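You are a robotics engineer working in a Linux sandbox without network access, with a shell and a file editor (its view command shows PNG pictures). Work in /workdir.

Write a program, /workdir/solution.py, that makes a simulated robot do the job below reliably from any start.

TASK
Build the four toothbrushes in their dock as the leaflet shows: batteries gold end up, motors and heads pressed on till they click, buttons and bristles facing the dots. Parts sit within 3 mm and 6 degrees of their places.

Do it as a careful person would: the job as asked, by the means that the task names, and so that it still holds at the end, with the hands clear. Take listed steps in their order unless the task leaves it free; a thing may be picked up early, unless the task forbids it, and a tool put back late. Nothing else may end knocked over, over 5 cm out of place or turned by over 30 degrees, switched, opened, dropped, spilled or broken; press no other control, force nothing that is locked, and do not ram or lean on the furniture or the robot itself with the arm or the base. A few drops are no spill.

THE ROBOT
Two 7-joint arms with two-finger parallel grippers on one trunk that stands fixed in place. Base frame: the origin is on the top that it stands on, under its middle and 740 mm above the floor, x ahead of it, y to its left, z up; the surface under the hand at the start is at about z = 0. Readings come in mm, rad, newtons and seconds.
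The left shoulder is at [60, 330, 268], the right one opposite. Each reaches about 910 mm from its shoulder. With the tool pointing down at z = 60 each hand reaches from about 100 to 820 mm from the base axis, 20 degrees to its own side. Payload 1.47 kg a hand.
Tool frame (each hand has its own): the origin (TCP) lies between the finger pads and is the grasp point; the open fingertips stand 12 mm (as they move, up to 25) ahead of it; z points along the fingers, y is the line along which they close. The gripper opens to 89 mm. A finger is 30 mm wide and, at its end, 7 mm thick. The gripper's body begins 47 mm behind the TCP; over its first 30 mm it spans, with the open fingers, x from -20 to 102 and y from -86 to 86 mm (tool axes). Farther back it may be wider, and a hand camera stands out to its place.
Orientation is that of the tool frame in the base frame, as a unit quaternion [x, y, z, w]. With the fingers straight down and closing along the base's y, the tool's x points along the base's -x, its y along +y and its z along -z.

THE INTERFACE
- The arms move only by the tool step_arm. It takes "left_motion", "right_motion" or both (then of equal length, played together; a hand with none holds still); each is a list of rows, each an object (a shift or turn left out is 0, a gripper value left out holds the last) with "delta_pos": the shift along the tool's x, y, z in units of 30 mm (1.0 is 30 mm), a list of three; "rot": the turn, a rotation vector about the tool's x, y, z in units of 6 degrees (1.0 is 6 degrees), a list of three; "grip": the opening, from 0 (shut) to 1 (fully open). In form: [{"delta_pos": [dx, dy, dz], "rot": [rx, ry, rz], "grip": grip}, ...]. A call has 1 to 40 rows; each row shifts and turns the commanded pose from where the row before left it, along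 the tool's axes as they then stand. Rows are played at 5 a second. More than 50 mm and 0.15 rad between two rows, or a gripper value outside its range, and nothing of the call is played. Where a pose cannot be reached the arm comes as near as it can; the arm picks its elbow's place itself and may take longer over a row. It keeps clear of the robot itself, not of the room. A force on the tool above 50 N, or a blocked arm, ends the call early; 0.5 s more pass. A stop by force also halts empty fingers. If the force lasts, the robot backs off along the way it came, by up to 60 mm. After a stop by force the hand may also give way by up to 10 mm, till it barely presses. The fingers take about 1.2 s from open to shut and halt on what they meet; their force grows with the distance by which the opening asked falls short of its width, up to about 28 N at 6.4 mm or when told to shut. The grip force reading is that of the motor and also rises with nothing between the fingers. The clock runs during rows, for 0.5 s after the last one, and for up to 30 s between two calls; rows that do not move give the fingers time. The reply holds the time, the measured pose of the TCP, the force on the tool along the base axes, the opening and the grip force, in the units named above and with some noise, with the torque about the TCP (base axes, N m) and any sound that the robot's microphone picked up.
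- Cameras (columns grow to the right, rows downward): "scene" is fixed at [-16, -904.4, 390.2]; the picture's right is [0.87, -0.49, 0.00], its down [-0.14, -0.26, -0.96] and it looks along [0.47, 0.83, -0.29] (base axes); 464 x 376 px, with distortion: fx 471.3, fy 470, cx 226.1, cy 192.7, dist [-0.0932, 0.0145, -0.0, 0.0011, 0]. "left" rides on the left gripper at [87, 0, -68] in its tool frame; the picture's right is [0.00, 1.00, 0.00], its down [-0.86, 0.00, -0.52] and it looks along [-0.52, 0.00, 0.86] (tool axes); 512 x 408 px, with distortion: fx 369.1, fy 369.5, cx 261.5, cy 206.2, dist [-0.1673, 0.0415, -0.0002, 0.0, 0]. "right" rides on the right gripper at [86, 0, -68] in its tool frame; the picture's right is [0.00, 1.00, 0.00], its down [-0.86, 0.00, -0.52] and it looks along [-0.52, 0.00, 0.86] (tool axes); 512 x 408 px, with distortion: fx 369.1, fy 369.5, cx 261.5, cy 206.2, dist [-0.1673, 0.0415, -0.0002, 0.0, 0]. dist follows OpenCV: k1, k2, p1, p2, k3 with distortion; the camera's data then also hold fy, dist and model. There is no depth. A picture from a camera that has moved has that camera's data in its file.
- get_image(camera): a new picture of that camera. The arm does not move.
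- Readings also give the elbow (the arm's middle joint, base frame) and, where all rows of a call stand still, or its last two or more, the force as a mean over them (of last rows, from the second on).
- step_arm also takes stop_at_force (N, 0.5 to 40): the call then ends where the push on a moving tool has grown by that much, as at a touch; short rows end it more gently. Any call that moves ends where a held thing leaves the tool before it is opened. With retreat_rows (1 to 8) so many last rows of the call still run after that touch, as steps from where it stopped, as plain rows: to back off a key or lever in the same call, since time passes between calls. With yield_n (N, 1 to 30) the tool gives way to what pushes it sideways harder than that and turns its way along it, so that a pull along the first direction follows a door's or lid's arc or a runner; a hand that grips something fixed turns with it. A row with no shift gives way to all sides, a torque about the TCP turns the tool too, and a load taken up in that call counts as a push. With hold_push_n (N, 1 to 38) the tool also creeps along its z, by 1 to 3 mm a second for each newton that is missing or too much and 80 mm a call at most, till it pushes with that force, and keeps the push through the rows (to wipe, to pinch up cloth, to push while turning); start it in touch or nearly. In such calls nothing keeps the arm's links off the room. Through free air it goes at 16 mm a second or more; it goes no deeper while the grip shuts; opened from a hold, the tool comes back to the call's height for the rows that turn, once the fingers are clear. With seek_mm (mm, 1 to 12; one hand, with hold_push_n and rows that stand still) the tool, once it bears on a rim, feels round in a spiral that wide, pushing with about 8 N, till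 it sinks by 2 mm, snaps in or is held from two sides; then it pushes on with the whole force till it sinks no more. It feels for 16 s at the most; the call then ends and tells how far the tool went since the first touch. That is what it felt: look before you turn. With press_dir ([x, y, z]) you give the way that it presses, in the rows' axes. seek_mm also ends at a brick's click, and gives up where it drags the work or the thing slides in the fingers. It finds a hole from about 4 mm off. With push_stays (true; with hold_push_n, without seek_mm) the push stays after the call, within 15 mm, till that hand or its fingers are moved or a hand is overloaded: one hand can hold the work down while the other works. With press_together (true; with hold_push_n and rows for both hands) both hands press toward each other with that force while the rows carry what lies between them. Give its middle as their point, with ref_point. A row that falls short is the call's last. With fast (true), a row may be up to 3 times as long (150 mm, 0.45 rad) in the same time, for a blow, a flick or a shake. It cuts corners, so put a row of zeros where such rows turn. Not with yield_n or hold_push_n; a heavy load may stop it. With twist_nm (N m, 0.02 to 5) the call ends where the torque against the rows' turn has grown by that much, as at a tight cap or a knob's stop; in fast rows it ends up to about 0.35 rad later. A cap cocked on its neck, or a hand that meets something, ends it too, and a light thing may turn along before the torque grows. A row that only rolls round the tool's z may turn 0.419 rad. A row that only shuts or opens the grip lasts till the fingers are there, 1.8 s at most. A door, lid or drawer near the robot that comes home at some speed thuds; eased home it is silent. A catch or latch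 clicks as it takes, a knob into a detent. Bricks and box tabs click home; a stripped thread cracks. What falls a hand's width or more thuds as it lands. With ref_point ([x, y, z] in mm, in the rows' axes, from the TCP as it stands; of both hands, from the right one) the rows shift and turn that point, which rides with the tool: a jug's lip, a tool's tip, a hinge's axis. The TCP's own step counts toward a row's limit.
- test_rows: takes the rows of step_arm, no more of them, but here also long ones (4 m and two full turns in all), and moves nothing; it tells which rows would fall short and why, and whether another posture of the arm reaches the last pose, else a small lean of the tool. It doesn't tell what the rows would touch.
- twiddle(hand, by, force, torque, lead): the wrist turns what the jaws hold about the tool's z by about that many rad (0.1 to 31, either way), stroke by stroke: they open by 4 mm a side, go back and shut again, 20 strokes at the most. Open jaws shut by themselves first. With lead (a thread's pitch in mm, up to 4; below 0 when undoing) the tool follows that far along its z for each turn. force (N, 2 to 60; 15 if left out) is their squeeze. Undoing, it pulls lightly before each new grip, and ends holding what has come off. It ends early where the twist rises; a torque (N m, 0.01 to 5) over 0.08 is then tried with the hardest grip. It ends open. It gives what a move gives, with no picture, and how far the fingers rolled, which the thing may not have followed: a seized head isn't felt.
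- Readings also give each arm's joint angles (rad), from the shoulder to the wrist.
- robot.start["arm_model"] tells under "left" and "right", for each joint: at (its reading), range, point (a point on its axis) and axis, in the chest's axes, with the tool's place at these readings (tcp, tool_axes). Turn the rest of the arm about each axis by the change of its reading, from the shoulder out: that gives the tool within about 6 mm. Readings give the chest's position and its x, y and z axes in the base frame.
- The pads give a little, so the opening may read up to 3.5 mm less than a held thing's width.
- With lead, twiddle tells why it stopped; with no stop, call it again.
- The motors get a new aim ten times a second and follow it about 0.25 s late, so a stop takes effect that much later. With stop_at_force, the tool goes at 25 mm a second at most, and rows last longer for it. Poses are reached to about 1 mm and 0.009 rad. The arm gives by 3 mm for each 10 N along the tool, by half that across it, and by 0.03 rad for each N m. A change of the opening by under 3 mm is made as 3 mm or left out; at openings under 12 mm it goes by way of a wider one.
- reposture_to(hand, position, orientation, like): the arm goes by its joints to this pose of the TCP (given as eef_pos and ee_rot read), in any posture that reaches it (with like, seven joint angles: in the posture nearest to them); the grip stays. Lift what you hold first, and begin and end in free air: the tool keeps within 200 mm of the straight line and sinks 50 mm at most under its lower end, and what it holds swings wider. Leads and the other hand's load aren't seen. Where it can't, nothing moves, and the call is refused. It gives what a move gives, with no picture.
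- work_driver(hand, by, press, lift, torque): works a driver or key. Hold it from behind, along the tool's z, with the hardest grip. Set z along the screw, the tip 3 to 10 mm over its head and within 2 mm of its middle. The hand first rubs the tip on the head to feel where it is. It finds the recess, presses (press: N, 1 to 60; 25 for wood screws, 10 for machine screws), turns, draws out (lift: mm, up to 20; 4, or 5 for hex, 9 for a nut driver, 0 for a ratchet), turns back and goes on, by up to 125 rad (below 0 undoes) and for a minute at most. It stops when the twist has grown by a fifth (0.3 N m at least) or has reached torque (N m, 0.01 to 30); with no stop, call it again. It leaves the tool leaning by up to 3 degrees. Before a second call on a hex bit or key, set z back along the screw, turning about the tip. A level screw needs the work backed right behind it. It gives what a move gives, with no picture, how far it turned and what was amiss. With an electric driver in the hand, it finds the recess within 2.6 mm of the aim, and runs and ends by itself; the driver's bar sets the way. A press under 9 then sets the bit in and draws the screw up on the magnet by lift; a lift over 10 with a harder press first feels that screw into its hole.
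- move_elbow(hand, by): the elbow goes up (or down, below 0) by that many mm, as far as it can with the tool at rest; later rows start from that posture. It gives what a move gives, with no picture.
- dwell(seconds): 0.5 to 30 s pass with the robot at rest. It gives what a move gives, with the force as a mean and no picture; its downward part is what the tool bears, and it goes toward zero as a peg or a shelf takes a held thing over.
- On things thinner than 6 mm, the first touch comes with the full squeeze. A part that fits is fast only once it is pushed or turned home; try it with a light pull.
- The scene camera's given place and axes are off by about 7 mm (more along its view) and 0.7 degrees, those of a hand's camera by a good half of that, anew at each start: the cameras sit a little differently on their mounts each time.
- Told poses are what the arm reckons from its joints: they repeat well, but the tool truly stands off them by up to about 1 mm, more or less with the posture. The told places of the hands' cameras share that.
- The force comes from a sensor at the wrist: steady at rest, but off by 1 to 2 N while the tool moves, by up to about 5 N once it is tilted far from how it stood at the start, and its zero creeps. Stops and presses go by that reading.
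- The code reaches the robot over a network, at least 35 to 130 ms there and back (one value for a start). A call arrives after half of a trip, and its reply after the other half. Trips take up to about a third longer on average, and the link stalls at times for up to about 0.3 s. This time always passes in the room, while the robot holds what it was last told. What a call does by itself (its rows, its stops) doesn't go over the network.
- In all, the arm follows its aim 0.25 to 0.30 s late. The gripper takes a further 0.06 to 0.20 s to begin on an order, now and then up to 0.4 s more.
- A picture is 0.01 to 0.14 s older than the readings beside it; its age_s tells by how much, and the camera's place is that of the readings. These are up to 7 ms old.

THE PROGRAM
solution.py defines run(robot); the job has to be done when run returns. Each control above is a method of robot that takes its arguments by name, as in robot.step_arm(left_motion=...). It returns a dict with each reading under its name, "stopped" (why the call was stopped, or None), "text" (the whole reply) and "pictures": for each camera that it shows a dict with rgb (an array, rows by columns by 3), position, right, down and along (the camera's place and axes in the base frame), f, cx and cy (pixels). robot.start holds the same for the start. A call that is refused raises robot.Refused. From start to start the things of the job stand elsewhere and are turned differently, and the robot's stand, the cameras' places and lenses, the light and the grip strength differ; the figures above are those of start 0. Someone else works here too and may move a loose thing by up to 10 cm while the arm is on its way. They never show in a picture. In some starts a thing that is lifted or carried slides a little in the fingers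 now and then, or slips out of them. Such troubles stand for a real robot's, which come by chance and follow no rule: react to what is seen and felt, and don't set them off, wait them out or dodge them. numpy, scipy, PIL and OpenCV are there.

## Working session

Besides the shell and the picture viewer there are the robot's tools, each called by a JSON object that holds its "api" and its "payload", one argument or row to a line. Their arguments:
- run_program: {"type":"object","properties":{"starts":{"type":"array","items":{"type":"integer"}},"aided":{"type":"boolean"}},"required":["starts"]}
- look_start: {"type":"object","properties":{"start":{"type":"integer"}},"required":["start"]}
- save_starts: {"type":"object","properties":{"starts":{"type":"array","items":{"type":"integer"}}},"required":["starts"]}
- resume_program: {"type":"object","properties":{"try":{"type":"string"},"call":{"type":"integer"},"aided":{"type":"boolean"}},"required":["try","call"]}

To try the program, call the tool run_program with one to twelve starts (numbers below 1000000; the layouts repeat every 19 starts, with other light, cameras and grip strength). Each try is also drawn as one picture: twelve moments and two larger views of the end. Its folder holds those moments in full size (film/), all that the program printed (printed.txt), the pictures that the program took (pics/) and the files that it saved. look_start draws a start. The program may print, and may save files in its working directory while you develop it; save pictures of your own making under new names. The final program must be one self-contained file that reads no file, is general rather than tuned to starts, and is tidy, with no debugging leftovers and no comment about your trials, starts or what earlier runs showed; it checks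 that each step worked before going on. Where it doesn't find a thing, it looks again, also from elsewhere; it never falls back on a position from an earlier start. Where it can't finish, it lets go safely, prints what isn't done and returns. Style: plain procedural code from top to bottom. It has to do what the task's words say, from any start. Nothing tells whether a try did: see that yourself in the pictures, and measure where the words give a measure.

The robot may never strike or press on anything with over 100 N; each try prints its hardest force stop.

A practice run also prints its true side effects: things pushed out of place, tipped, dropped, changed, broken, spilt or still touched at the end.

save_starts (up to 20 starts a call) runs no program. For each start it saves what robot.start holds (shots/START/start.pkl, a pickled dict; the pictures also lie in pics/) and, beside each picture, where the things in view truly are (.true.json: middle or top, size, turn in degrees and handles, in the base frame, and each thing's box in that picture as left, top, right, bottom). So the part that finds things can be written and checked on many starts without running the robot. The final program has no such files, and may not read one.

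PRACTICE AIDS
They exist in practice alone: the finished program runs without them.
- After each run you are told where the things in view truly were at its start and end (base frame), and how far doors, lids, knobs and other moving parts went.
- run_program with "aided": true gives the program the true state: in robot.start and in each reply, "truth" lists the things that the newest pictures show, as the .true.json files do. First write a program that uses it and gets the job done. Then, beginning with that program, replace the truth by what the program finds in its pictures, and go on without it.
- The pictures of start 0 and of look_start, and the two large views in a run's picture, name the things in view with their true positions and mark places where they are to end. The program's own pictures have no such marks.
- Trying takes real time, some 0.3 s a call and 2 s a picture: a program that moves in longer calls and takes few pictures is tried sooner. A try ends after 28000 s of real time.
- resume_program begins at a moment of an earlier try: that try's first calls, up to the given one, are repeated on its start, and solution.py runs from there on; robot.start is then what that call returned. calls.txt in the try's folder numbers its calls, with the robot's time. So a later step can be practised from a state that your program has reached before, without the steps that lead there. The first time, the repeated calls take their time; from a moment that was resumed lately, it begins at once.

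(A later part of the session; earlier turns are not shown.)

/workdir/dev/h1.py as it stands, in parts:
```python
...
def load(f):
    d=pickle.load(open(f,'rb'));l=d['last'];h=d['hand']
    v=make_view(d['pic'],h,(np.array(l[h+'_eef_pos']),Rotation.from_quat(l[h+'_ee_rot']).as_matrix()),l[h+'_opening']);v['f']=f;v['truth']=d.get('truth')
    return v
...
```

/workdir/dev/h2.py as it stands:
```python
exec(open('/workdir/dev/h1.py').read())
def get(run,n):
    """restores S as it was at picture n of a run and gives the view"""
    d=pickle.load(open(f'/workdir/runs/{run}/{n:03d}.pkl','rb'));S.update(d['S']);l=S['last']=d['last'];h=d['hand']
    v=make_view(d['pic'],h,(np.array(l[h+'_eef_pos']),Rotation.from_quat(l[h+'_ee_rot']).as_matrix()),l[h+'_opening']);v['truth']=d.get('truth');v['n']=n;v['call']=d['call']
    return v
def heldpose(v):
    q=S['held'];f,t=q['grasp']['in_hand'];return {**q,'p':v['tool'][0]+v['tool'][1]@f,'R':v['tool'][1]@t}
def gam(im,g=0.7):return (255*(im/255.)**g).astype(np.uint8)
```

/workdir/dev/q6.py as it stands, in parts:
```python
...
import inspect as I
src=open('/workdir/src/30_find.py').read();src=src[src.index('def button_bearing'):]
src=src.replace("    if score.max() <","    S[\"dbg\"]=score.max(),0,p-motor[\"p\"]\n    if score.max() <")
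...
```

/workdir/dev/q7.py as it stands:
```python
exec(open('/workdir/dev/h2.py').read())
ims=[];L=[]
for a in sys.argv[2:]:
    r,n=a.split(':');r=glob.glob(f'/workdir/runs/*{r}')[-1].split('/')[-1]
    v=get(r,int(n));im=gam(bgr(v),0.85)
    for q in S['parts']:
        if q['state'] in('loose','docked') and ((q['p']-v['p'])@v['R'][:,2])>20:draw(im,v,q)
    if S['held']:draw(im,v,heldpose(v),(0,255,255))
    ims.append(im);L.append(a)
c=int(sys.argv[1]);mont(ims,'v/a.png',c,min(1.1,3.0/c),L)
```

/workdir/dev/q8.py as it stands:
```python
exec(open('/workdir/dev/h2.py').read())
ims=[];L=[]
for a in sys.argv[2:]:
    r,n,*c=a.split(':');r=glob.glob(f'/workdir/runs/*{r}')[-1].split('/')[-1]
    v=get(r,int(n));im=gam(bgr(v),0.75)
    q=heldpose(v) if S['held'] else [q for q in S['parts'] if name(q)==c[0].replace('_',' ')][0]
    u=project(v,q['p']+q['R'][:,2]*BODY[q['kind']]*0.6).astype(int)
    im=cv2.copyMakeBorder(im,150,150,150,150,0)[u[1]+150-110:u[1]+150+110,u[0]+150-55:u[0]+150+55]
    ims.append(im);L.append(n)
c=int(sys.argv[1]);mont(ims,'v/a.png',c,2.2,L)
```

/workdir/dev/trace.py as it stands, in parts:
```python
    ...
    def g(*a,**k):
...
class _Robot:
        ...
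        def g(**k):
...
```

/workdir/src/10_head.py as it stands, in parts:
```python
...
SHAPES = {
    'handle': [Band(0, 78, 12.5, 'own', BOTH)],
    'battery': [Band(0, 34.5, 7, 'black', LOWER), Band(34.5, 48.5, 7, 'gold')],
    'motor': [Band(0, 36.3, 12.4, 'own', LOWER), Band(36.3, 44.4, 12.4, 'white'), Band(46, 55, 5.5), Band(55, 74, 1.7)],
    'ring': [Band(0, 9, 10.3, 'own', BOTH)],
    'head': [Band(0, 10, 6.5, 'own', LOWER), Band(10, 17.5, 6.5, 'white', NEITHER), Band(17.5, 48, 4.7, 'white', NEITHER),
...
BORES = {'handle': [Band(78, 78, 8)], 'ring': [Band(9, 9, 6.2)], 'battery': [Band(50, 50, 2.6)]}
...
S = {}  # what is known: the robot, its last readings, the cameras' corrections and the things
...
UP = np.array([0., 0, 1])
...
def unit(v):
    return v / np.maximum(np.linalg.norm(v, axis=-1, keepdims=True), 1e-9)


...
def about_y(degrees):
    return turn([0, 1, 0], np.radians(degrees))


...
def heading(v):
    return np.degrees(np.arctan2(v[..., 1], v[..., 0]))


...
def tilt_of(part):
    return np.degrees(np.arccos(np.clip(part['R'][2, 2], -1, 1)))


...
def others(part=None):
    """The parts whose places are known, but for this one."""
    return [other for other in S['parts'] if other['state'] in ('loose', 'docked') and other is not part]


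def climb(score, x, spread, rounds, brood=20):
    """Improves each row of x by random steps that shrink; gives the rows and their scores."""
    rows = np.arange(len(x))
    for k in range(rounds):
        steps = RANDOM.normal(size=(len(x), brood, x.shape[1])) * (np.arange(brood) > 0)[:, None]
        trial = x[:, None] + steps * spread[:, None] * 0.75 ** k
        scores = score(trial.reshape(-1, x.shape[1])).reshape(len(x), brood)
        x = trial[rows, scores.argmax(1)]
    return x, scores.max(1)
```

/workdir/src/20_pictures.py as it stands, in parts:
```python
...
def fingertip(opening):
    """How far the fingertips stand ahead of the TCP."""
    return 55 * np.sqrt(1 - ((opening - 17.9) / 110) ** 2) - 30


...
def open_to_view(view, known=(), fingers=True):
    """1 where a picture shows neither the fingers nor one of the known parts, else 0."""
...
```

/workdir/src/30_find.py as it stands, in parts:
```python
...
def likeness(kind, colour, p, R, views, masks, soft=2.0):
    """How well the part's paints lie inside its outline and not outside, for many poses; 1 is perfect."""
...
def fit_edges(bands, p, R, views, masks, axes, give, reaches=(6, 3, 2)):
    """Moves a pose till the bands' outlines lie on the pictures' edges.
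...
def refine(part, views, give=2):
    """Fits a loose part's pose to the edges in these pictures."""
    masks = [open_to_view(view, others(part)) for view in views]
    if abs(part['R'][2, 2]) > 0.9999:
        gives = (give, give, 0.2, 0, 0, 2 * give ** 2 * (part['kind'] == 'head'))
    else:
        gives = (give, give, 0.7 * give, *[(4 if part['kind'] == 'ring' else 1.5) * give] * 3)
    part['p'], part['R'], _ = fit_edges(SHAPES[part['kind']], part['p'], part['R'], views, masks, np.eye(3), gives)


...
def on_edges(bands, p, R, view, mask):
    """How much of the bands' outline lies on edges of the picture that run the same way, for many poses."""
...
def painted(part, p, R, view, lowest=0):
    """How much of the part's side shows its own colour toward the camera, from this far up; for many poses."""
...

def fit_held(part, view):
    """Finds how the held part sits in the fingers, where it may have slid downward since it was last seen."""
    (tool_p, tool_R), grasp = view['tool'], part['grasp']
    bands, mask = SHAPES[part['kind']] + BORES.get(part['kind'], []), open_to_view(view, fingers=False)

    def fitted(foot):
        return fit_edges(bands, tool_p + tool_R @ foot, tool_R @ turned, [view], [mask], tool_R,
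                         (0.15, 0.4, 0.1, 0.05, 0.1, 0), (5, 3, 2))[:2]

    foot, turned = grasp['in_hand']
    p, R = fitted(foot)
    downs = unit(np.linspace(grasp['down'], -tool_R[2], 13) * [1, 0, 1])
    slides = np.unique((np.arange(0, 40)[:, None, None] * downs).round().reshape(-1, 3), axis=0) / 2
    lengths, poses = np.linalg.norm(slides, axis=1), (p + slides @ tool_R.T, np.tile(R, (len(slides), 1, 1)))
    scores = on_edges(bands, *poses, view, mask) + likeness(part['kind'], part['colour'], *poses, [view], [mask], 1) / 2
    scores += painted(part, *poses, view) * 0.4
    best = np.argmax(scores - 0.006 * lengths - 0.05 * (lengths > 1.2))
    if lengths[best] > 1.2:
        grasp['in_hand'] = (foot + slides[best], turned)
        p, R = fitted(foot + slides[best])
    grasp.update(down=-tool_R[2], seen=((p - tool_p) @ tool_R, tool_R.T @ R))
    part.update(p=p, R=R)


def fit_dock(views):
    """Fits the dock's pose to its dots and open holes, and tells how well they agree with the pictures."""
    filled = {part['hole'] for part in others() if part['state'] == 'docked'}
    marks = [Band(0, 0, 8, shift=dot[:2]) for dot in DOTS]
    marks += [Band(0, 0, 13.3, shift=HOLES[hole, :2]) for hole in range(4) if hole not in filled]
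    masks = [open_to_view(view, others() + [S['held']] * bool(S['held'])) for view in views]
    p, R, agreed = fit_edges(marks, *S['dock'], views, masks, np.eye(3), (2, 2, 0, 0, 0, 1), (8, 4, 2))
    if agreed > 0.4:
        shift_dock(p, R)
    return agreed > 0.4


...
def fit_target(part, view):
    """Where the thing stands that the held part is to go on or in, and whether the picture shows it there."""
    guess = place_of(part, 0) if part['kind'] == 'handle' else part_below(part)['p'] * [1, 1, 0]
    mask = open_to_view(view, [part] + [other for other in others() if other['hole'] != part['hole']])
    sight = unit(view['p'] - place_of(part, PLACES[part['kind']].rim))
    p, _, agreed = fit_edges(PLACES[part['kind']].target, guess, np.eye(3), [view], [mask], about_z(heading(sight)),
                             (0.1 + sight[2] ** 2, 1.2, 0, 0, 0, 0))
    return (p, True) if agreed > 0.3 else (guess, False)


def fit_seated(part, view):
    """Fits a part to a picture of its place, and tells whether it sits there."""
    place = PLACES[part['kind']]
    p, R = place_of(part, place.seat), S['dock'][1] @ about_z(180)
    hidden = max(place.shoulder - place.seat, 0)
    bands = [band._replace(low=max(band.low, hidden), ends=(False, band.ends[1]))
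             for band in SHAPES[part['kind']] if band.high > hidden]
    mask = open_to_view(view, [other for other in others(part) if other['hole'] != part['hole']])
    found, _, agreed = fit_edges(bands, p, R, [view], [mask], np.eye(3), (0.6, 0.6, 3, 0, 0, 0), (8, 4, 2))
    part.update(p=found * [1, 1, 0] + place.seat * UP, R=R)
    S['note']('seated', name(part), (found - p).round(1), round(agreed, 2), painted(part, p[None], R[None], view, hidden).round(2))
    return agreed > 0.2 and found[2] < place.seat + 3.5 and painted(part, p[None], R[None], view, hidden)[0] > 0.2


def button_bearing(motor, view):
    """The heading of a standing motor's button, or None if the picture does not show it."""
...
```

```bash
cd /workdir && export OMP_NUM_THREADS=1 OPENBLAS_NUM_THREADS=1; L=runs/020_start65/log.txt; awk '/install orange motor/{c=1} /install teal motor/{c=0} c' $L | cut -c1-165 | head -32; awk '/install yellow ring/{c++} c==1' $L | cut -c1-165 | head -8; grep -n "seated gold" $L | cut -c1-40;  python3 dev/q7.py 3 020_start65:156 020_start65:129 020_start65:130 020_start65:204 020_start65:205 020_start65:83
```

```text
[842|120] > install orange motor
[842|120]  > inspect orange motor
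[858|123]   refine orange motor (view,view,view) -> None score 0.56 mid [ 556.2 -332.2   11.3] tilt 88 head 58 T[-0.7  0.4  0.2] tilt 90 yaw -33.0
[865|124]   refine orange motor (view) 1 -> None score 0.56 mid [ 555.9 -331.8   10.9] tilt 88 head 57 T[-0.6  0.1  0.7] tilt 90 yaw -33.0
[865|124]   shows orange motor (view) -> 0.44 
[873|124]  pick orange motor -> False right in_hand [43.  -0.  15.1] axis [-57.3   0.   -1.6] cost 2.0 R(yaw 57.0 pitch 0.0) op 24.5
[873|124]  > set_down orange motor
[875|125]   fit_held orange motor view -> None d [-0.  -0.4 -0. ] foot [43.  -0.  15.1] T[-0.6  0.1  0.4] tilt 90 yaw -33.0 vs 88
[882|125]   let_go orange motor loose -> None [ 419.7 -149.2   24.1] tilt 90.1
[882|125]  > inspect orange motor
[893|128]   refine orange motor (view,view,view) -> None score 0.65 mid [ 443.5 -149.2   23.4] tilt 89 head 0 T[-0.5  0.1  0.3] tilt 90 yaw -90.0
[900|129]   refine orange motor (view) 1 -> None score 0.65 mid [ 443.3 -149.2   23.3] tilt 89 head 0 T[-0.3  0.1  0.3] tilt 90 yaw -90.0
[900|129]   shows orange motor (view) -> 0.53 
[904|129]  pick orange motor -> True right in_hand [30.9 -0.  40.2] axis [-48.9  -0.  -29.9] cost 5.7 R(yaw 0.3 pitch 30.0) op 24.5
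[904|129]  > insert orange motor
[910|130]   fit_held orange motor view -> None d [ 0.  -0.4  0. ] foot [27.9 -0.  48.7] T[-5.7 -0.5  1.4] tilt 11 yaw -56.0 OFF vs 0
[910|130]   fit_dock (view) -> False 
[910|130]   fit_target orange motor view -> ([329.8 -60.7   0. ],True) 
[910|130]   fit_target orange motor view -> ([329.8 -60.7   0. ],True) 
[917|131]   fit_held orange motor view -> None d [ 0.  -0.4  0. ] foot [27.9 -0.  48.7] T[-5.5 -0.1  1.1] tilt 10 yaw -56.0 OFF vs 0
[917|131]   fit_target orange motor view -> ([329.8 -60.7   0. ],True) 
[919|131]     stop [303.3, -59.8, 159.2] [-0.4, 1.1, 1.3]  []
[921|132]   fit_held orange motor view -> None d [ 0.  -0.4  0. ] foot [27.9 -0.  48.7] T[-5.8 -0.4  0.8] tilt 11 yaw -56.0 OFF vs 0
[926|132]  let_go orange motor docked -> None [329.1 -59.7  98.7] tilt 0.3
[932|133]   fit_dock (view) -> True 
[932|133]   seated orange motor [-0.  -0.2  0.6] 0.72 [0.9]
[932|133]  is_seated orange motor -> True  T[-0.3  0.4  1. ] tilt 0 yaw -55.0
[932|133]  > click_motor orange motor
[949|134]   button_bearing orange motor view -> 212.61  T[-0.3  0.4  1. ] tilt 0 yaw -55.0
[955|135]   button_bearing orange motor view -> 181.38  T[-0.3 -0.6  1. ] tilt 0 yaw -88.0
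[958|135]      sound [333.2, -58.0, 151.5] [-2.1, -2.5, 17.3] None ['heard: snap']
[958|135]   press_home orange motor -> None True [333.2 -58.  151.5] [-2.1, -2.5, 17.3]
[1089|152] > install yellow ring
[1089|152]  > inspect yellow ring
[1108|155]   refine yellow ring (view,view,view) -> None score 0.48 mid [ 224.9 -362.6   16.5] tilt 0 head 0 T[-0.9  0.6  0.5] tilt 0 yaw -142.0
[1115|156]   refine yellow ring (view) 1 -> None score 0.48 mid [ 224.7 -362.5   16.4] tilt 0 head 0 T[-0.7  0.5  0.6] tilt 0 yaw -142.0
[1115|156]   shows yellow ring (view) -> 0.55 
[1121|156]   TROUBLE pick the fingers missed the yellow ring
[1121|156]  TROUBLE install the fingers missed the yellow ring
[1121|156] > recover yellow ring
103:[404|63]   seated gold battery [-0.1
104:[404|63]  is_seated gold battery -> 
129:[511|75]   seated gold battery [ 0. 
130:[511|75]  is_seated gold battery -> 
145:[557|82]   seated gold battery [-0. 
146:[557|82]  is_seated gold battery -> 
161:[603|89]   seated gold battery [-0. 
162:[603|89]  is_seated gold battery -> 
```

View /workdir/v/a.png

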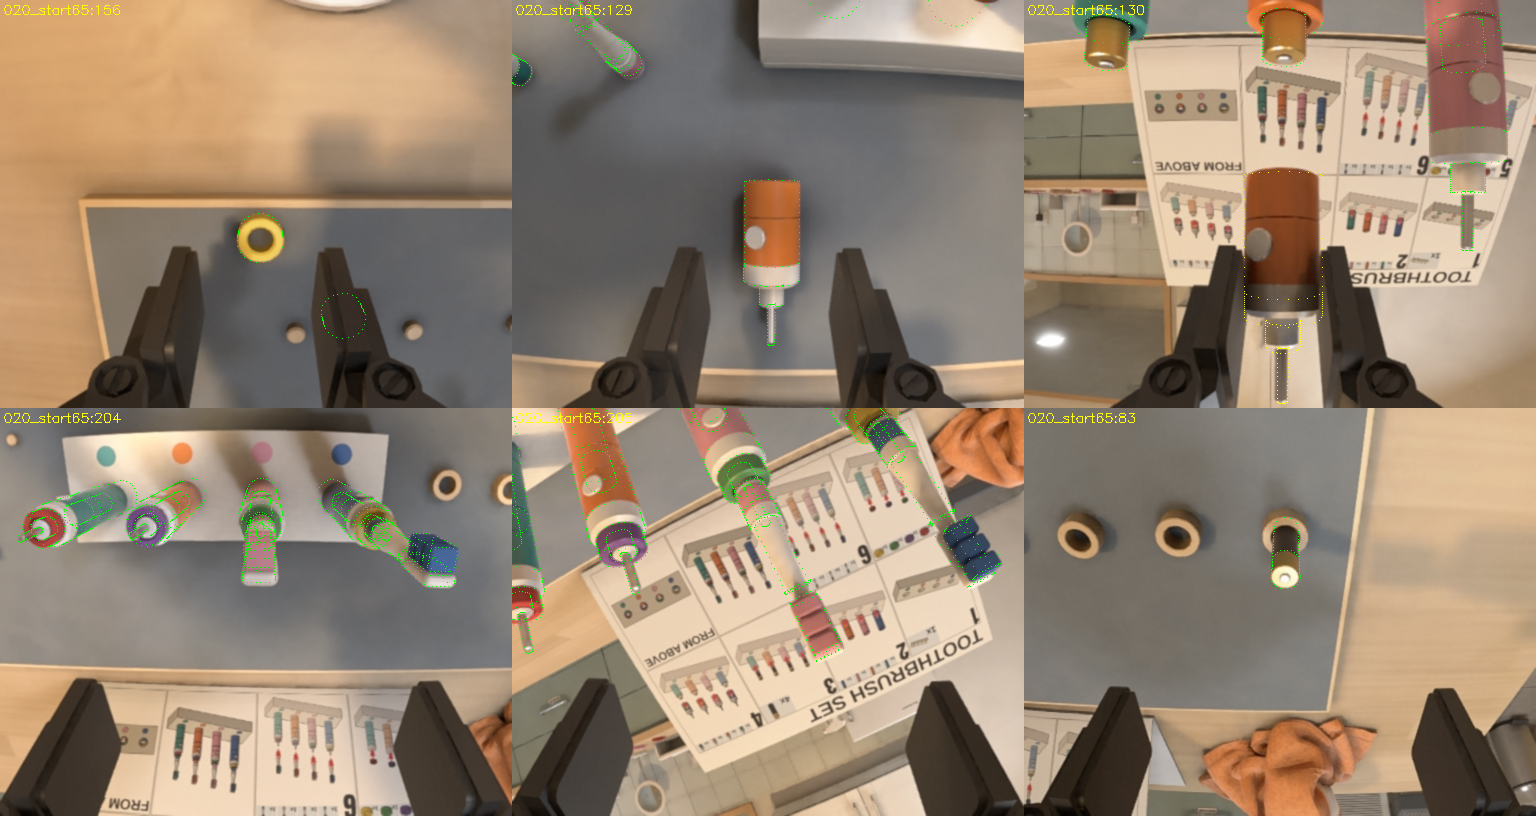

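```bash
cd /workdir && export OMP_NUM_THREADS=1 OPENBLAS_NUM_THREADS=1; python3 - <<'EOF'
def sub(f,a,b):
    s=open(f).read();assert s.count(a)==1,(f,a,s.count(a));open(f,'w').write(s.replace(a,b))
def cut(f,a,b,new):
    s=open(f).read();i=s.index(a);j=s.index(b,i) if b else len(s);open(f,'w').write(s[:i]+new+s[j:])
F='src/30_find.py'
cut(F,'def fit_held','def fit_dock','''def fit_held(part, view):
    """Finds how the held part sits in the fingers, where it may have slid down and tipped since it was last seen."""
    (tool_p, tool_R), grasp = view['tool'], part['grasp']
    bands, mask = SHAPES[part['kind']] + BORES.get(part['kind'], []), open_to_view(view, fingers=False)

    def fitted():
        foot, turned = grasp['in_hand']
        p, R, _ = fit_edges(bands, tool_p + tool_R @ foot, tool_R @ turned, [view], [mask], tool_R,
                            (0.15, 0.4, 0.1, 0.05, 0.1, 0), (5, 3, 2))
        part.update(p=p, R=R)
        grasp['seen'] = ((p - tool_p) @ tool_R, tool_R.T @ R)

    def slid(x, foot, turned):
        tip = about_y(x[:, 1])
        return pads + tip @ (foot - pads) + x * [1, 0, 1], tip @ turned

    fitted()
    pads = (fingertip(grasp['width']) - 12) * UP
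    downs = unit(np.linspace(grasp['down'], -tool_R[2], 13) * [1, 0, 1])
    upright = np.abs(downs @ grasp['in_hand'][1][:, 2]).min() > 0.97
    slides = np.unique((np.arange(0, 20, 0.5)[:, None, None] * downs).round().reshape(-1, 3), axis=0)
    x = np.concatenate([slides + [0, tip, 0] for tip in ([0] if upright else range(-18, 19, 3))])
    feet, frames = slid(x, *grasp['seen'])
    p, R = tool_p + feet @ tool_R.T, tool_R @ frames
    scores = (on_edges(bands, p, R, view, mask) + 0.5 * likeness(part['kind'], part['colour'], p, R, [view], [mask], 1)
              + 0.4 * painted(part, p, R, view))
    size = np.linalg.norm(x * [1, S.get('w', 0.7), 1], axis=1)
    best = np.argmax(scores - 0.006 * size - 0.05 * (size > 1.5))
    if size[best] > 1.5:
        grasp['in_hand'] = tuple(one[0] for one in slid(x[best:best + 1], *grasp['in_hand']))
        fitted()
    grasp['down'] = -tool_R[2]


''')
sub('src/10_head.py','''def climb(''','''def in_front(part):
    """The known parts that may hide this one: all others but those of its own brush in the dock."""
    return [other for other in others(part) if part['state'] == 'loose' or other['state'] == 'loose' or other['hole'] != part['hole']]


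def climb(''')
s=open(F).read()
s=s.replace("open_to_view(view, [other for other in others(part) if other['hole'] != part['hole']])","open_to_view(view, in_front(part))")
s=s.replace("open_to_view(view, [part] + [other for other in others() if other['hole'] != part['hole']])","open_to_view(view, [part] + in_front(part))")
s=s.replace('''in these pictures."""
    masks = [open_to_view(view, others(part)) for view in views]''','''in these pictures."""
    masks = [open_to_view(view, in_front(part)) for view in views]''')
open(F,'w').write(s)
EOF
cat > dev/s6.py <<'EOF'
exec(open('/workdir/dev/h2.py').read())
import re,collections
S['w']=float(sys.argv[1]);t0=time.time()
rows=[r for r in pickle.load(open('v/slide.pkl','rb')) if abs(r['g0']@r['g1'])<0.95]+[dict(run='020_start65',n=int(re.match(r'\[\d+\|(\d+)',l)[1]),k='') for l in open('runs/020_start65/log.txt') if 'fit_held' in l]
for r in rows:
    v=get(r['run'],r['n']);q=S['held'];g=q['grasp'];g['down']=-g['R'][2]
    if 'g0' not in r and r['n'] in(131,132):g['in_hand']=keep
    f0,t=keep=g['in_hand']
    fit_held(q,v);d=g['in_hand'][0]-f0
    if d.any():
        T=[x for x in v['truth'] if 'centre' in x and q['kind'] in x['name'] and q['colour'] in x['name']]
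        print(r['run'][-2:],r['n'],q['kind'],d[::2].round(1),'tilt',round(tilt_of(q)),*([T[0]['tilt'],(T[0]['centre']-q['p']-q['R'][:,2]*{'motor':37,'handle':39,'ring':4.5}[q['kind']]).round(1)] if T else []))
print(len(rows),time.time()-t0)
for n in(204,206,215,217):
    v=get('020_start65',n);h=[q for q in S['parts'] if q['kind']=='head' and q['state']=='docked' and q['colour']==('pink' if n<210 else 'orange')][0];refine(h,[v]);print(n,heading(h['R'][:,0]))
v=get('020_start65',205);print([button_bearing(q,v) for q in S['parts'] if q['kind']=='motor'])
EOF
python3 dev/s6.py 0.7; python3 dev/q8.py 4 020_start65:75:gold_battery 020_start65:82:gold_battery >/dev/null; python3 dev/q7.py 2 020_start65:75 020_start65:82
```

```text
40 129 motor [-1.4  1.6] tilt 3
42 72 handle [-0.8  4. ] tilt 3 1 [-0.  -1.6  0.7]
42 73 handle [0. 4.] tilt 0 1 [-1.7 -1.1  0.9]
42 124 motor [1.5 1.6] tilt 137
49 107 motor [-1.5  4. ] tilt 6 4 [-0.9 -0.5  0.3]
49 108 motor [-1.5  4. ] tilt 6 5 [-1.3 -0.8  0. ]
49 133 motor [1.3 9.8] tilt 9
49 134 motor [0.5 8. ] tilt 6
49 148 motor [-1.5  2.6] tilt 3 2 [-2.2  0.2  0.2]
49 149 motor [-1.5  2.6] tilt 3 2 [-2.3 -0.4 -0.3]
49 159 ring [-5.8  5.2] tilt 98 99 [-0.6 -8.4  1.8]
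50 105 motor [ 0.3 -0.7] tilt 3 0 [-1.9 -0.5  1.2]
50 117 motor [-2.7 -2.4] tilt 6
50 118 motor [-17.  10.] tilt 0
65 42 handle [0. 2.] tilt 0 2 [-2.   0.5  0.8]
65 68 battery [-8.3  5. ] tilt 82
65 130 motor [-6.3 10.8] tilt 12 11 [-1.8  0.   0.4]
65 131 motor [-6.3 10.8] tilt 12 10 [-1.5  0.5  0.4]
65 132 motor [-6.3 10.8] tilt 12 11 [-1.8  0.2 -0. ]
65 148 motor [-2.   4.1] tilt 6
65 168 ring [-5.6  5.5] tilt 6 2 [-6.2  0.3  5.3]
65 223 head [0. 2.] tilt 0
93 12.166051149368286
204 -178.47374012675505
206 -176.12985756224413
215 179.18142222143135
217 -176.3108030684013
[None, np.float64(-187.82480893348216), np.float64(180.79992965420118), None]
```

View /workdir/v/a.png

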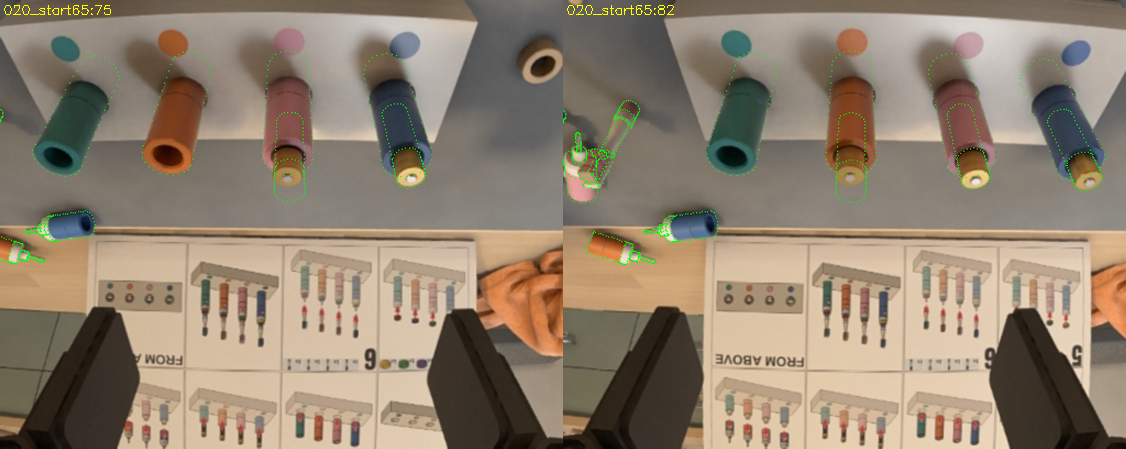

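```bash
cd /workdir; wc -l src/*.py dev/trace.py; cat src/10_head.py src/20_pictures.py
```

```text
  174 src/10_head.py
  210 src/20_pictures.py
  409 src/30_find.py
  273 src/40_arm.py
  142 src/50_look.py
  181 src/60_plan.py
  289 src/70_steps.py
   37 src/90_run.py
   82 dev/trace.py
 1797 total
"""Builds four toothbrushes in their dock, in the order of the leaflet.

Lengths are in mm and angles in degrees, in the base frame unless a name says otherwise.
A pose is a point p and a rotation matrix R. A part's p is the middle of its lower end,
its z axis runs to its upper end, and its x axis points to the button or the bristles.
"""
import itertools
from collections import namedtuple

import cv2
import numpy as np
from scipy.optimize import least_squares, linear_sum_assignment
from scipy.spatial.distance import cdist
from scipy.spatial.transform import Rotation

# ---------------------------------------------------------------- the things

COLOURS = ('blue', 'pink', 'orange', 'teal')
RING_FOR = {'blue': 'yellow', 'pink': 'green', 'orange': 'purple', 'teal': 'red'}

# A part is a row of cylinders. 'ends' tells which of their end faces show, 'shift' moves one off the axis,
# and 'box' makes it a box with these half widths.
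Band = namedtuple('Band', 'low high radius paint ends shift box', defaults=(None, (False, True), (0, 0), None))
BOTH, LOWER, NEITHER = (True, True), (True, False), (False, False)
SHAPES = {
    'handle': [Band(0, 78, 12.5, 'own', BOTH)],
    'battery': [Band(0, 34.5, 7, 'black', LOWER), Band(34.5, 48.5, 7, 'gold')],
    'motor': [Band(0, 36.3, 12.4, 'own', LOWER), Band(36.3, 44.4, 12.4, 'white'), Band(46, 55, 5.5), Band(55, 74, 1.7)],
    'ring': [Band(0, 9, 10.3, 'own', BOTH)],
    'head': [Band(0, 10, 6.5, 'own', LOWER), Band(10, 17.5, 6.5, 'white', NEITHER), Band(17.5, 48, 4.7, 'white', NEITHER),
             Band(47, 74.5, 4.5, shift=(-0.3, 0), box=(2, 5.3)), Band(54, 73.5, 5.5, 'own', shift=(6.7, 0), box=(4.1, 4.8))],
}
BORES = {'handle': [Band(78, 78, 8)], 'ring': [Band(9, 9, 6.2)], 'battery': [Band(50, 50, 2.6)]}
BODY = {'handle': 78, 'battery': 48.5, 'motor': 46, 'ring': 9, 'head': 76}  # the length that a part rests on
BUTTON = 24  # how far up the motor its button is

# How a part is gripped: its width, the stretch that the pads may bear on, and how far above its lower end
# the pads should best end and must end at least for it to go into its place.
Grip = namedtuple('Grip', 'width low high best least')
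GRIPS = {'handle': Grip(25, 15, 78, 45, 14), 'battery': Grip(14, 10, 48, 28, 14), 'motor': Grip(25, 8, 46, 22, 5),
         'ring': Grip(20.6, 0, 9, 1.5, -1), 'head': Grip(11.5, 48, 76, 34, 20)}
HOVER = 50  # how far above a grip the hand takes its last look

# Heights at a part's place: of its seat, of the rim that it must pass, of what the fingers would meet
# and of the top of all that stands there; and what shows of the thing that takes it.
Place = namedtuple('Place', 'seat rim shoulder top target')
PLACES = {
    'handle': Place(20, 48, 48, 48, [Band(48, 48, 13.3)]),
    'battery': Place(62, 98, 98, 98, [Band(60, 98, 12.5), Band(98, 98, 8)]),
    'motor': Place(98, 111, 98, 112, [Band(70, 98, 12.5, ends=NEITHER), Band(98, 110.5, 7)]),
    'ring': Place(144, 154, 144, 172, [Band(125, 144, 12.5), Band(144, 154, 5.5), Band(154, 172, 1.7)]),
    'head': Place(154, 172, 153, 172, [Band(135, 144, 12.5, ends=NEITHER), Band(144, 153, 10.3), Band(154, 172, 1.7)]),
}

# The dock's frame lies on its top, amid the holes; the dots are toward its -x.
HOLES = np.array([[0, 90., 0], [0, 30, 0], [0, -30, 0], [0, -90, 0]])
DOTS = HOLES - [34, 0, 0]
BOARD_TOP, DOCK_TOP = 12, 48
LEAFLET_WIDTH, LEAFLET_HEIGHT, LEAFLET_LEAN = 420, 265, 0.466
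CLUTTER = 92  # no loose part stands taller
# The battery cups, ring pegs and head pegs, in the frame of the board's top.
FIXTURES = [Band(0, height, radius, shift=(x, side * y)) for y in (190, 252, 314, 376)
            for x, side, radius, height in ((-45, 1, 12.7, 12), (-85, -1, 5, 9), (0, -1, 2, 16))]
# The robot's own posts and their flanges.
POSTS = [Band(0, 330, 48, shift=(60, y)) for y in (-330, 330)] + [Band(0, 110, 55), Band(0, 110, 40, shift=(45, 0))]
FLANGES = [Band(0, 14, 62.5, shift=(60, y)) for y in (-330, 330)]

# The ranges of hue, saturation and value of each paint in white light.
PAINTS = {
    'blue': ((211, 225), (.45, 1), (.2, 9)),
    'teal': ((163, 190), (.42, 1), (.2, 9)),
    'green': ((88, 135), (.32, 1), (.2, 9)),
    'purple': ((257, 285), (.32, 1), (.22, 9)),
    'pink': ((-32, -3), (.24, .42), (.38, 9)),
    'red': ((-5, 8), (.52, 1), (.26, 9)),
    'orange': ((16, 24), (.60, 1), (.28, 9)),
    'yellow': ((45, 58), (.50, 1), (.5, 9)),
    'gold': ((36, 44), (.48, 1), (.3, 9)),
    'wood': ((27, 38), (.24, .5), (.45, 9)),
    'black': ((-180, 180), (0, 1), (0, .18)),
    'white': ((-180, 180), (0, .12), (.78, 9)),
}

FAINT, CLEAR = 0.13, 0.25  # scores of a part that may be there, and of one that is

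S = {}  # what is known: the robot, its last readings, the cameras' corrections and the things
RANDOM = np.random.default_rng(0)
SIDE, OTHER = {'left': 1, 'right': -1}, {'left': 'right', 'right': 'left'}
UP = np.array([0., 0, 1])
DOWN = np.diag([-1., 1, -1])
EYE = np.array([87., 0, -68])  # a hand's camera in its tool's frame


class Trouble(Exception):
    """A step did not work out."""


# ---------------------------------------------------------------- geometry

def unit(v):
    return v / np.maximum(np.linalg.norm(v, axis=-1, keepdims=True), 1e-9)


def turn(axis, radians):
    """Rotation matrices about one axis, for one angle or many."""
    k = np.cross(np.eye(3), unit(np.array(axis, float)))
    radians = np.asarray(radians, float)[..., None, None]
    return np.eye(3) + np.sin(radians) * k + (1 - np.cos(radians)) * (k @ k)


def about_y(degrees):
    return turn([0, 1, 0], np.radians(degrees))


def about_z(degrees):
    return turn(UP, np.radians(degrees))


def heading(v):
    return np.degrees(np.arctan2(v[..., 1], v[..., 0]))


def wrap(degrees):
    return (degrees + 180) % 360 - 180


def circle(n):
    return about_z(np.arange(n) * 360 / n)[:, :, 0]


def grid(*ranges):
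    return np.stack(np.meshgrid(*ranges, indexing='ij'), -1).astype(float)


def ground(X):
    """Height of what lies under these points: table, board or dock."""
    on_board = (np.abs((X - S['board'][0]) @ S['board'][1])[..., :2] < [157, 422]).all(-1)
    on_dock = (np.abs((X - S['dock'][0]) @ S['dock'][1] + [8, 0, 0])[..., :2] < [42, 125]).all(-1)
    return np.where(on_dock, DOCK_TOP, on_board * BOARD_TOP)


def middle(part):
    return part['p'] + part['R'][:, 2] * BODY[part['kind']] / 2


def tilt_of(part):
    return np.degrees(np.arccos(np.clip(part['R'][2, 2], -1, 1)))


def name(part):
    return f"{part['colour']} {part['kind']}"


def others(part=None):
    """The parts whose places are known, but for this one."""
    return [other for other in S['parts'] if other['state'] in ('loose', 'docked') and other is not part]


def in_front(part):
    """The known parts that may hide this one: all others but those of its own brush in the dock."""
    return [other for other in others(part) if part['state'] == 'loose' or other['state'] == 'loose' or other['hole'] != part['hole']]


def climb(score, x, spread, rounds, brood=20):
    """Improves each row of x by random steps that shrink; gives the rows and their scores."""
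    rows = np.arange(len(x))
    for k in range(rounds):
        steps = RANDOM.normal(size=(len(x), brood, x.shape[1])) * (np.arange(brood) > 0)[:, None]
        trial = x[:, None] + steps * spread[:, None] * 0.75 ** k
        scores = score(trial.reshape(-1, x.shape[1])).reshape(len(x), brood)
        x = trial[rows, scores.argmax(1)]
    return x, scores.max(1)


# ---------------------------------------------------------------- pictures

def fingertip(opening):
    """How far the fingertips stand ahead of the TCP."""
    return 55 * np.sqrt(1 - ((opening - 17.9) / 110) ** 2) - 30


def make_view(picture, hand, tool, opening):
    view = {'hand': hand, 'tool': tool, 'opening': opening, 'paints': {}, 'dist': np.array(picture['dist'], float),
            'lens': (picture['f'], picture['fy'], picture['cx'], picture['cy']),
            'told_p': np.array(picture['position'], float),
            'told_R': Rotation.from_matrix(np.stack([picture[k] for k in ('right', 'down', 'along')], 1)).as_matrix(),
            'rgb': cv2.GaussianBlur(picture['rgb'].astype(np.float32) / 255, (0, 0), 0.6)}
    view['lab'] = cv2.cvtColor(view['rgb'], cv2.COLOR_RGB2Lab)
    return mount(view, S['mount'][hand])


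def mount(view, correction):
    """Puts the camera where it truly sits: a shift (mm) and a turn (0.01 rad) in its own axes."""
    view['p'] = view['told_p'] + view['told_R'] @ correction[:3]
    view['R'] = view['told_R'] @ Rotation.from_rotvec(correction[3:] / 100).as_matrix()
    return view


def project(view, X):
    P = (X - view['p']) @ view['R']
    depth = np.maximum(P[..., 2], 1e-3)
    x, y = np.clip(P[..., 0] / depth, -1.5, 1.5), np.clip(P[..., 1] / depth, -1.5, 1.5)
    k1, k2, p1, p2 = view['dist'][:4]
    fx, fy, cx, cy = view['lens']
    r2 = x * x + y * y
    gain = 1 + r2 * (k1 + k2 * r2)
    return np.stack([fx * (x * gain + 2 * p1 * x * y + p2 * (r2 + 2 * x * x)) + cx,
                     fy * (y * gain + p1 * (r2 + 2 * y * y) + 2 * p2 * x * y) + cy], -1)


def on_level(view, pixels, z):
    """Where the rays through these pixels meet a level plane."""
    fx, fy, cx, cy = view['lens']
    lens = np.array([[fx, 0, cx], [0, fy, cy], [0, 0, 1]])
    xy = cv2.undistortPointsIter(pixels[:, None], lens, view['dist'], None, None, (cv2.TERM_CRITERIA_COUNT, 20, 0))
    rays = np.c_[xy[:, 0], np.ones(len(xy))] @ view['R'].T
    return view['p'] + rays * ((z - view['p'][2]) / rays[:, 2:])


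def sample(image, pixels):
    """The image at these pixels, zero outside it."""
    flat = pixels.reshape(-1, pixels.shape[-2], 2).astype(np.float32)
    return cv2.remap(image, flat, None, cv2.INTER_LINEAR).reshape(pixels.shape[:-1] + image.shape[2:])


def unlike(view, paint):
    """How far each pixel's colour is from that paint: 0 within its ranges, about 0.5 for quite another colour."""
    if paint not in view['paints']:
        hue, saturation, value = cv2.split(cv2.cvtColor(view['rgb'] / S['white'][view['hand']], cv2.COLOR_RGB2HSV))
        hues, saturations, values = PAINTS[paint]
        angle = np.radians(np.maximum(np.abs(wrap(hue - sum(hues) / 2)) - (hues[1] - hues[0]) / 2, 0))
        along, across = saturation * np.cos(angle), saturation * np.sin(angle)
        view['paints'][paint] = np.sqrt((along - np.clip(along, *saturations)) ** 2 + (1.5 * across) ** 2
                                        + (value - np.clip(value, *values)) ** 2).astype(np.float32)
    return view['paints'][paint]


def paint_map(view, paint):
    """How much each pixel looks like that paint, from 0 to 1."""
    return np.clip(1 - unlike(view, paint) / {'black': 0.6, 'wood': 0.12}.get(paint, 0.2), 0, 1)


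def blank(image, view, X, rim):
    """Blanks the convex outline of these points, and a rim of so many pixels."""
    if ((X - view['p']) @ view['R'][:, 2]).min() > 5:
        hull = cv2.convexHull(project(view, X).round().astype(np.int32))
        cv2.fillConvexPoly(image, hull, 0)
        if rim:
            cv2.polylines(image, [hull], True, 0, 2 * rim)


def band_points(part, band):
    ends = np.array([[[*band.shift, band.low]], [[*band.shift, band.high]]])
    return (ends + band.radius * circle(16)).reshape(-1, 3) @ part['R'].T + part['p']


def open_to_view(view, known=(), fingers=True):
    """1 where a picture shows neither the fingers nor one of the known parts, else 0."""
    image = np.ones(view['rgb'].shape[:2], np.float32)
    p, R = view['tool']
    half, tip = view['opening'] / 2, fingertip(view['opening'])
    for side in (-1, 1) if fingers else ():
        for box in (((-15, 15), (half, half + 7), (tip, tip - 42)), ((-9, 9), (half, half + 13), (tip - 10, tip - 42)),
                    ((-15, 15), (half, half + 20), (tip - 38, -50))):
            blank(image, view, (grid(*box).reshape(-1, 3) * [1, side, 1]) @ R.T + p, 4)
    for part in known:
        for band in SHAPES[part['kind']]:
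            blank(image, view, band_points(part, band), 1)
    return image


def from_above(views, images, masks, X):
    """Mean of the views' images at a grid of points; places that few views show count for less."""
    total, count = 0, 0.5
    for view, image, mask in zip(views, images, masks):
        pixels = project(view, X)
        total, count = total + sample(image * mask, pixels), count + sample(mask, pixels)
    return total / count


def find_edges(view, X, across, reach):
    """The strongest edge near each point, sought along 'across': its pixel, the search direction, its strength."""
    pixels = project(view, X)
    normal = unit(project(view, X + 0.1 * across) - pixels)
    steps = np.arange(-reach - 1.5, reach + 1.51, 0.5)
    line = pixels[:, None] + steps[:, None] * normal[:, None]
    profile = sum(sample(view['lab'], line + k * (normal[:, None, ::-1] * [1, -1])) for k in (-1, 0, 1)) / 3
    slope = np.linalg.norm(profile[:, 4:] - profile[:, :-4], axis=2)
    before, here, after, steps = slope[:, :-2], slope[:, 1:-1], slope[:, 2:], steps[3:-3]
    peak = (here >= before) & (here >= after)
    best = (np.arange(len(X)), np.argmax(peak * here * np.exp(-0.7 * (steps / reach) ** 2), 1))
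    bend = np.maximum(2 * here[best] - before[best] - after[best], 1e-6)
    offset = steps[best[1]] + 0.25 * np.clip((after[best] - before[best]) / bend, -1, 1)
    height, width = view['lab'].shape[:2]
    inside = ((line > 1) & (line < [width - 2, height - 2])).all((1, 2))
    return pixels + offset[:, None] * normal, normal, here[best] * peak.any(1) * inside


# ---------------------------------------------------------------- the dock and the cameras

def match_dock(view, centre, span, yaws, heights, mm):
    """Best match of the dock's top in one picture: its score and the dock's pose."""
    template = np.zeros((104, 270), np.float32)
    template[10:94, 10:260] = 1
    for hole in HOLES:
        cv2.circle(template, (int(hole[1]) + 135, 60), 13, 0, -1)
        cv2.circle(template, (int(hole[1]) + 135, 26), 8, 0.6, -1)
    template = cv2.resize(template, None, fx=1 / mm, fy=1 / mm, interpolation=cv2.INTER_AREA)
    plan = grid(np.arange(-60 - span, 44 + span, mm), np.arange(-135 - span, 135 + span, mm), [0])[:, :, 0]
    plan[..., :2] += (mm - 1) / 2
    light = np.ascontiguousarray(view['lab'][..., 0])
    best = (-1, None)
    for R, dz in itertools.product(about_z(yaws), heights):
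        pixels = project(view, plan @ R.T + centre + dz * UP).astype(np.float32)
        flat = cv2.remap(light, pixels, None, cv2.INTER_LINEAR, borderMode=cv2.BORDER_REPLICATE)
        _, score, _, (column, row) = cv2.minMaxLoc(cv2.matchTemplate(flat, template, cv2.TM_CCOEFF_NORMED))
        if score > best[0]:
            best = (score, (centre + R @ [row * mm - span, column * mm - span, dz], R))
    return best


def dock_marks(view, dock, mask):
    """The holes and dots that a picture shows whole: their places on the dock and their pixels."""
    ring = circle(32)
    design = np.c_[ring[:, :2], np.ones(len(ring))]
    marks, pixels = [], []
    for mark, nominal in [(hole, 13.3) for hole in HOLES] + [(dot, 8.0) for dot in DOTS]:
        centre, radius = dock[0] + dock[1] @ mark, nominal
        for reach in (6, 3, 2):
            edge, _, strength = find_edges(view, centre + radius * ring, ring, reach)
            radial = ((on_level(view, edge, centre[2]) - centre) * ring).sum(1) - radius
            usable = weight = (strength > 4) * (sample(mask, edge) > 0.9) * 1.0
            for scale in (2, 1, 0.5, 0.3):
                x = np.linalg.lstsq(design * weight[:, None], radial * weight, rcond=None)[0]
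                weight = usable / np.sqrt(1 + ((radial - design @ x) / scale) ** 4)
            centre, radius = centre + [x[0], x[1], 0], radius + x[2]
        if (weight > 0.7).mean() > 0.8 and abs(radius - nominal) < 1.5:
            marks.append(mark)
            pixels.append(project(view, centre))
    return np.array(marks), np.array(pixels)


def calibrate(hand, views):
    """Finds how this hand's camera sits on its mount, and the dock's pose, from pictures of the dock; tells if it could."""
    centre, R = S['dock']
    seen = []
    for view in views:
        score, dock = match_dock(view, centre, 36, heading(R[:, 0]) + np.arange(-3, 4, 3), range(-16, 17, 4), 1)
        marks, pixels = dock_marks(view, dock, open_to_view(view))
        if score > 0.6 and len(marks) >= 3:
            seen.append((view, marks, pixels))
    if len(seen) < 4:
        return False

    def misfit(x):
        errors = [project(mount(view, x[:6]), marks @ about_z(x[9]).T + x[6:9]) - pixels for view, marks, pixels in seen]
        return np.concatenate([e.ravel() for e in errors] + [0.01 * x[:6]])

    x = least_squares(misfit, np.r_[np.zeros(6), centre, heading(R[:, 0])], loss='soft_l1', f_scale=0.5).x
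    S['mount'][hand] = x[:6]
    S['dock'] = (np.array([x[6], x[7], DOCK_TOP]), about_z(x[9]))
    for view in views:
        mount(view, x[:6])
    return True


def balance(hand, views):
    """Takes the camera's exposure and colour cast from the grey mat."""
    mat = grid(np.linspace(-140, 140, 20), np.linspace(-400, 400, 40), [0]).reshape(-1, 3)
    mat = mat @ S['board'][1].T + S['board'][0]
    mat = mat[ground(mat) == BOARD_TOP]
    greys = [sample(view['rgb'], project(view, mat))[sample(open_to_view(view), project(view, mat)) > 0.99]
             for view in views]
    S['white'][hand] = (np.median(np.concatenate(greys), 0) / [0.51, 0.525, 0.55]).astype(np.float32)


def read_dots(views):
    """The colour of the dot beside each hole."""
    dots = (DOTS[:, None] + 4 * circle(8)) @ S['dock'][1].T + S['dock'][0]
    masks = [open_to_view(view) for view in views]
    votes = [from_above(views, [paint_map(view, colour) for view in views], masks, dots).mean(1) for colour in COLOURS]
    return [COLOURS[i] for i in linear_sum_assignment(-np.array(votes).T)[1]]
```

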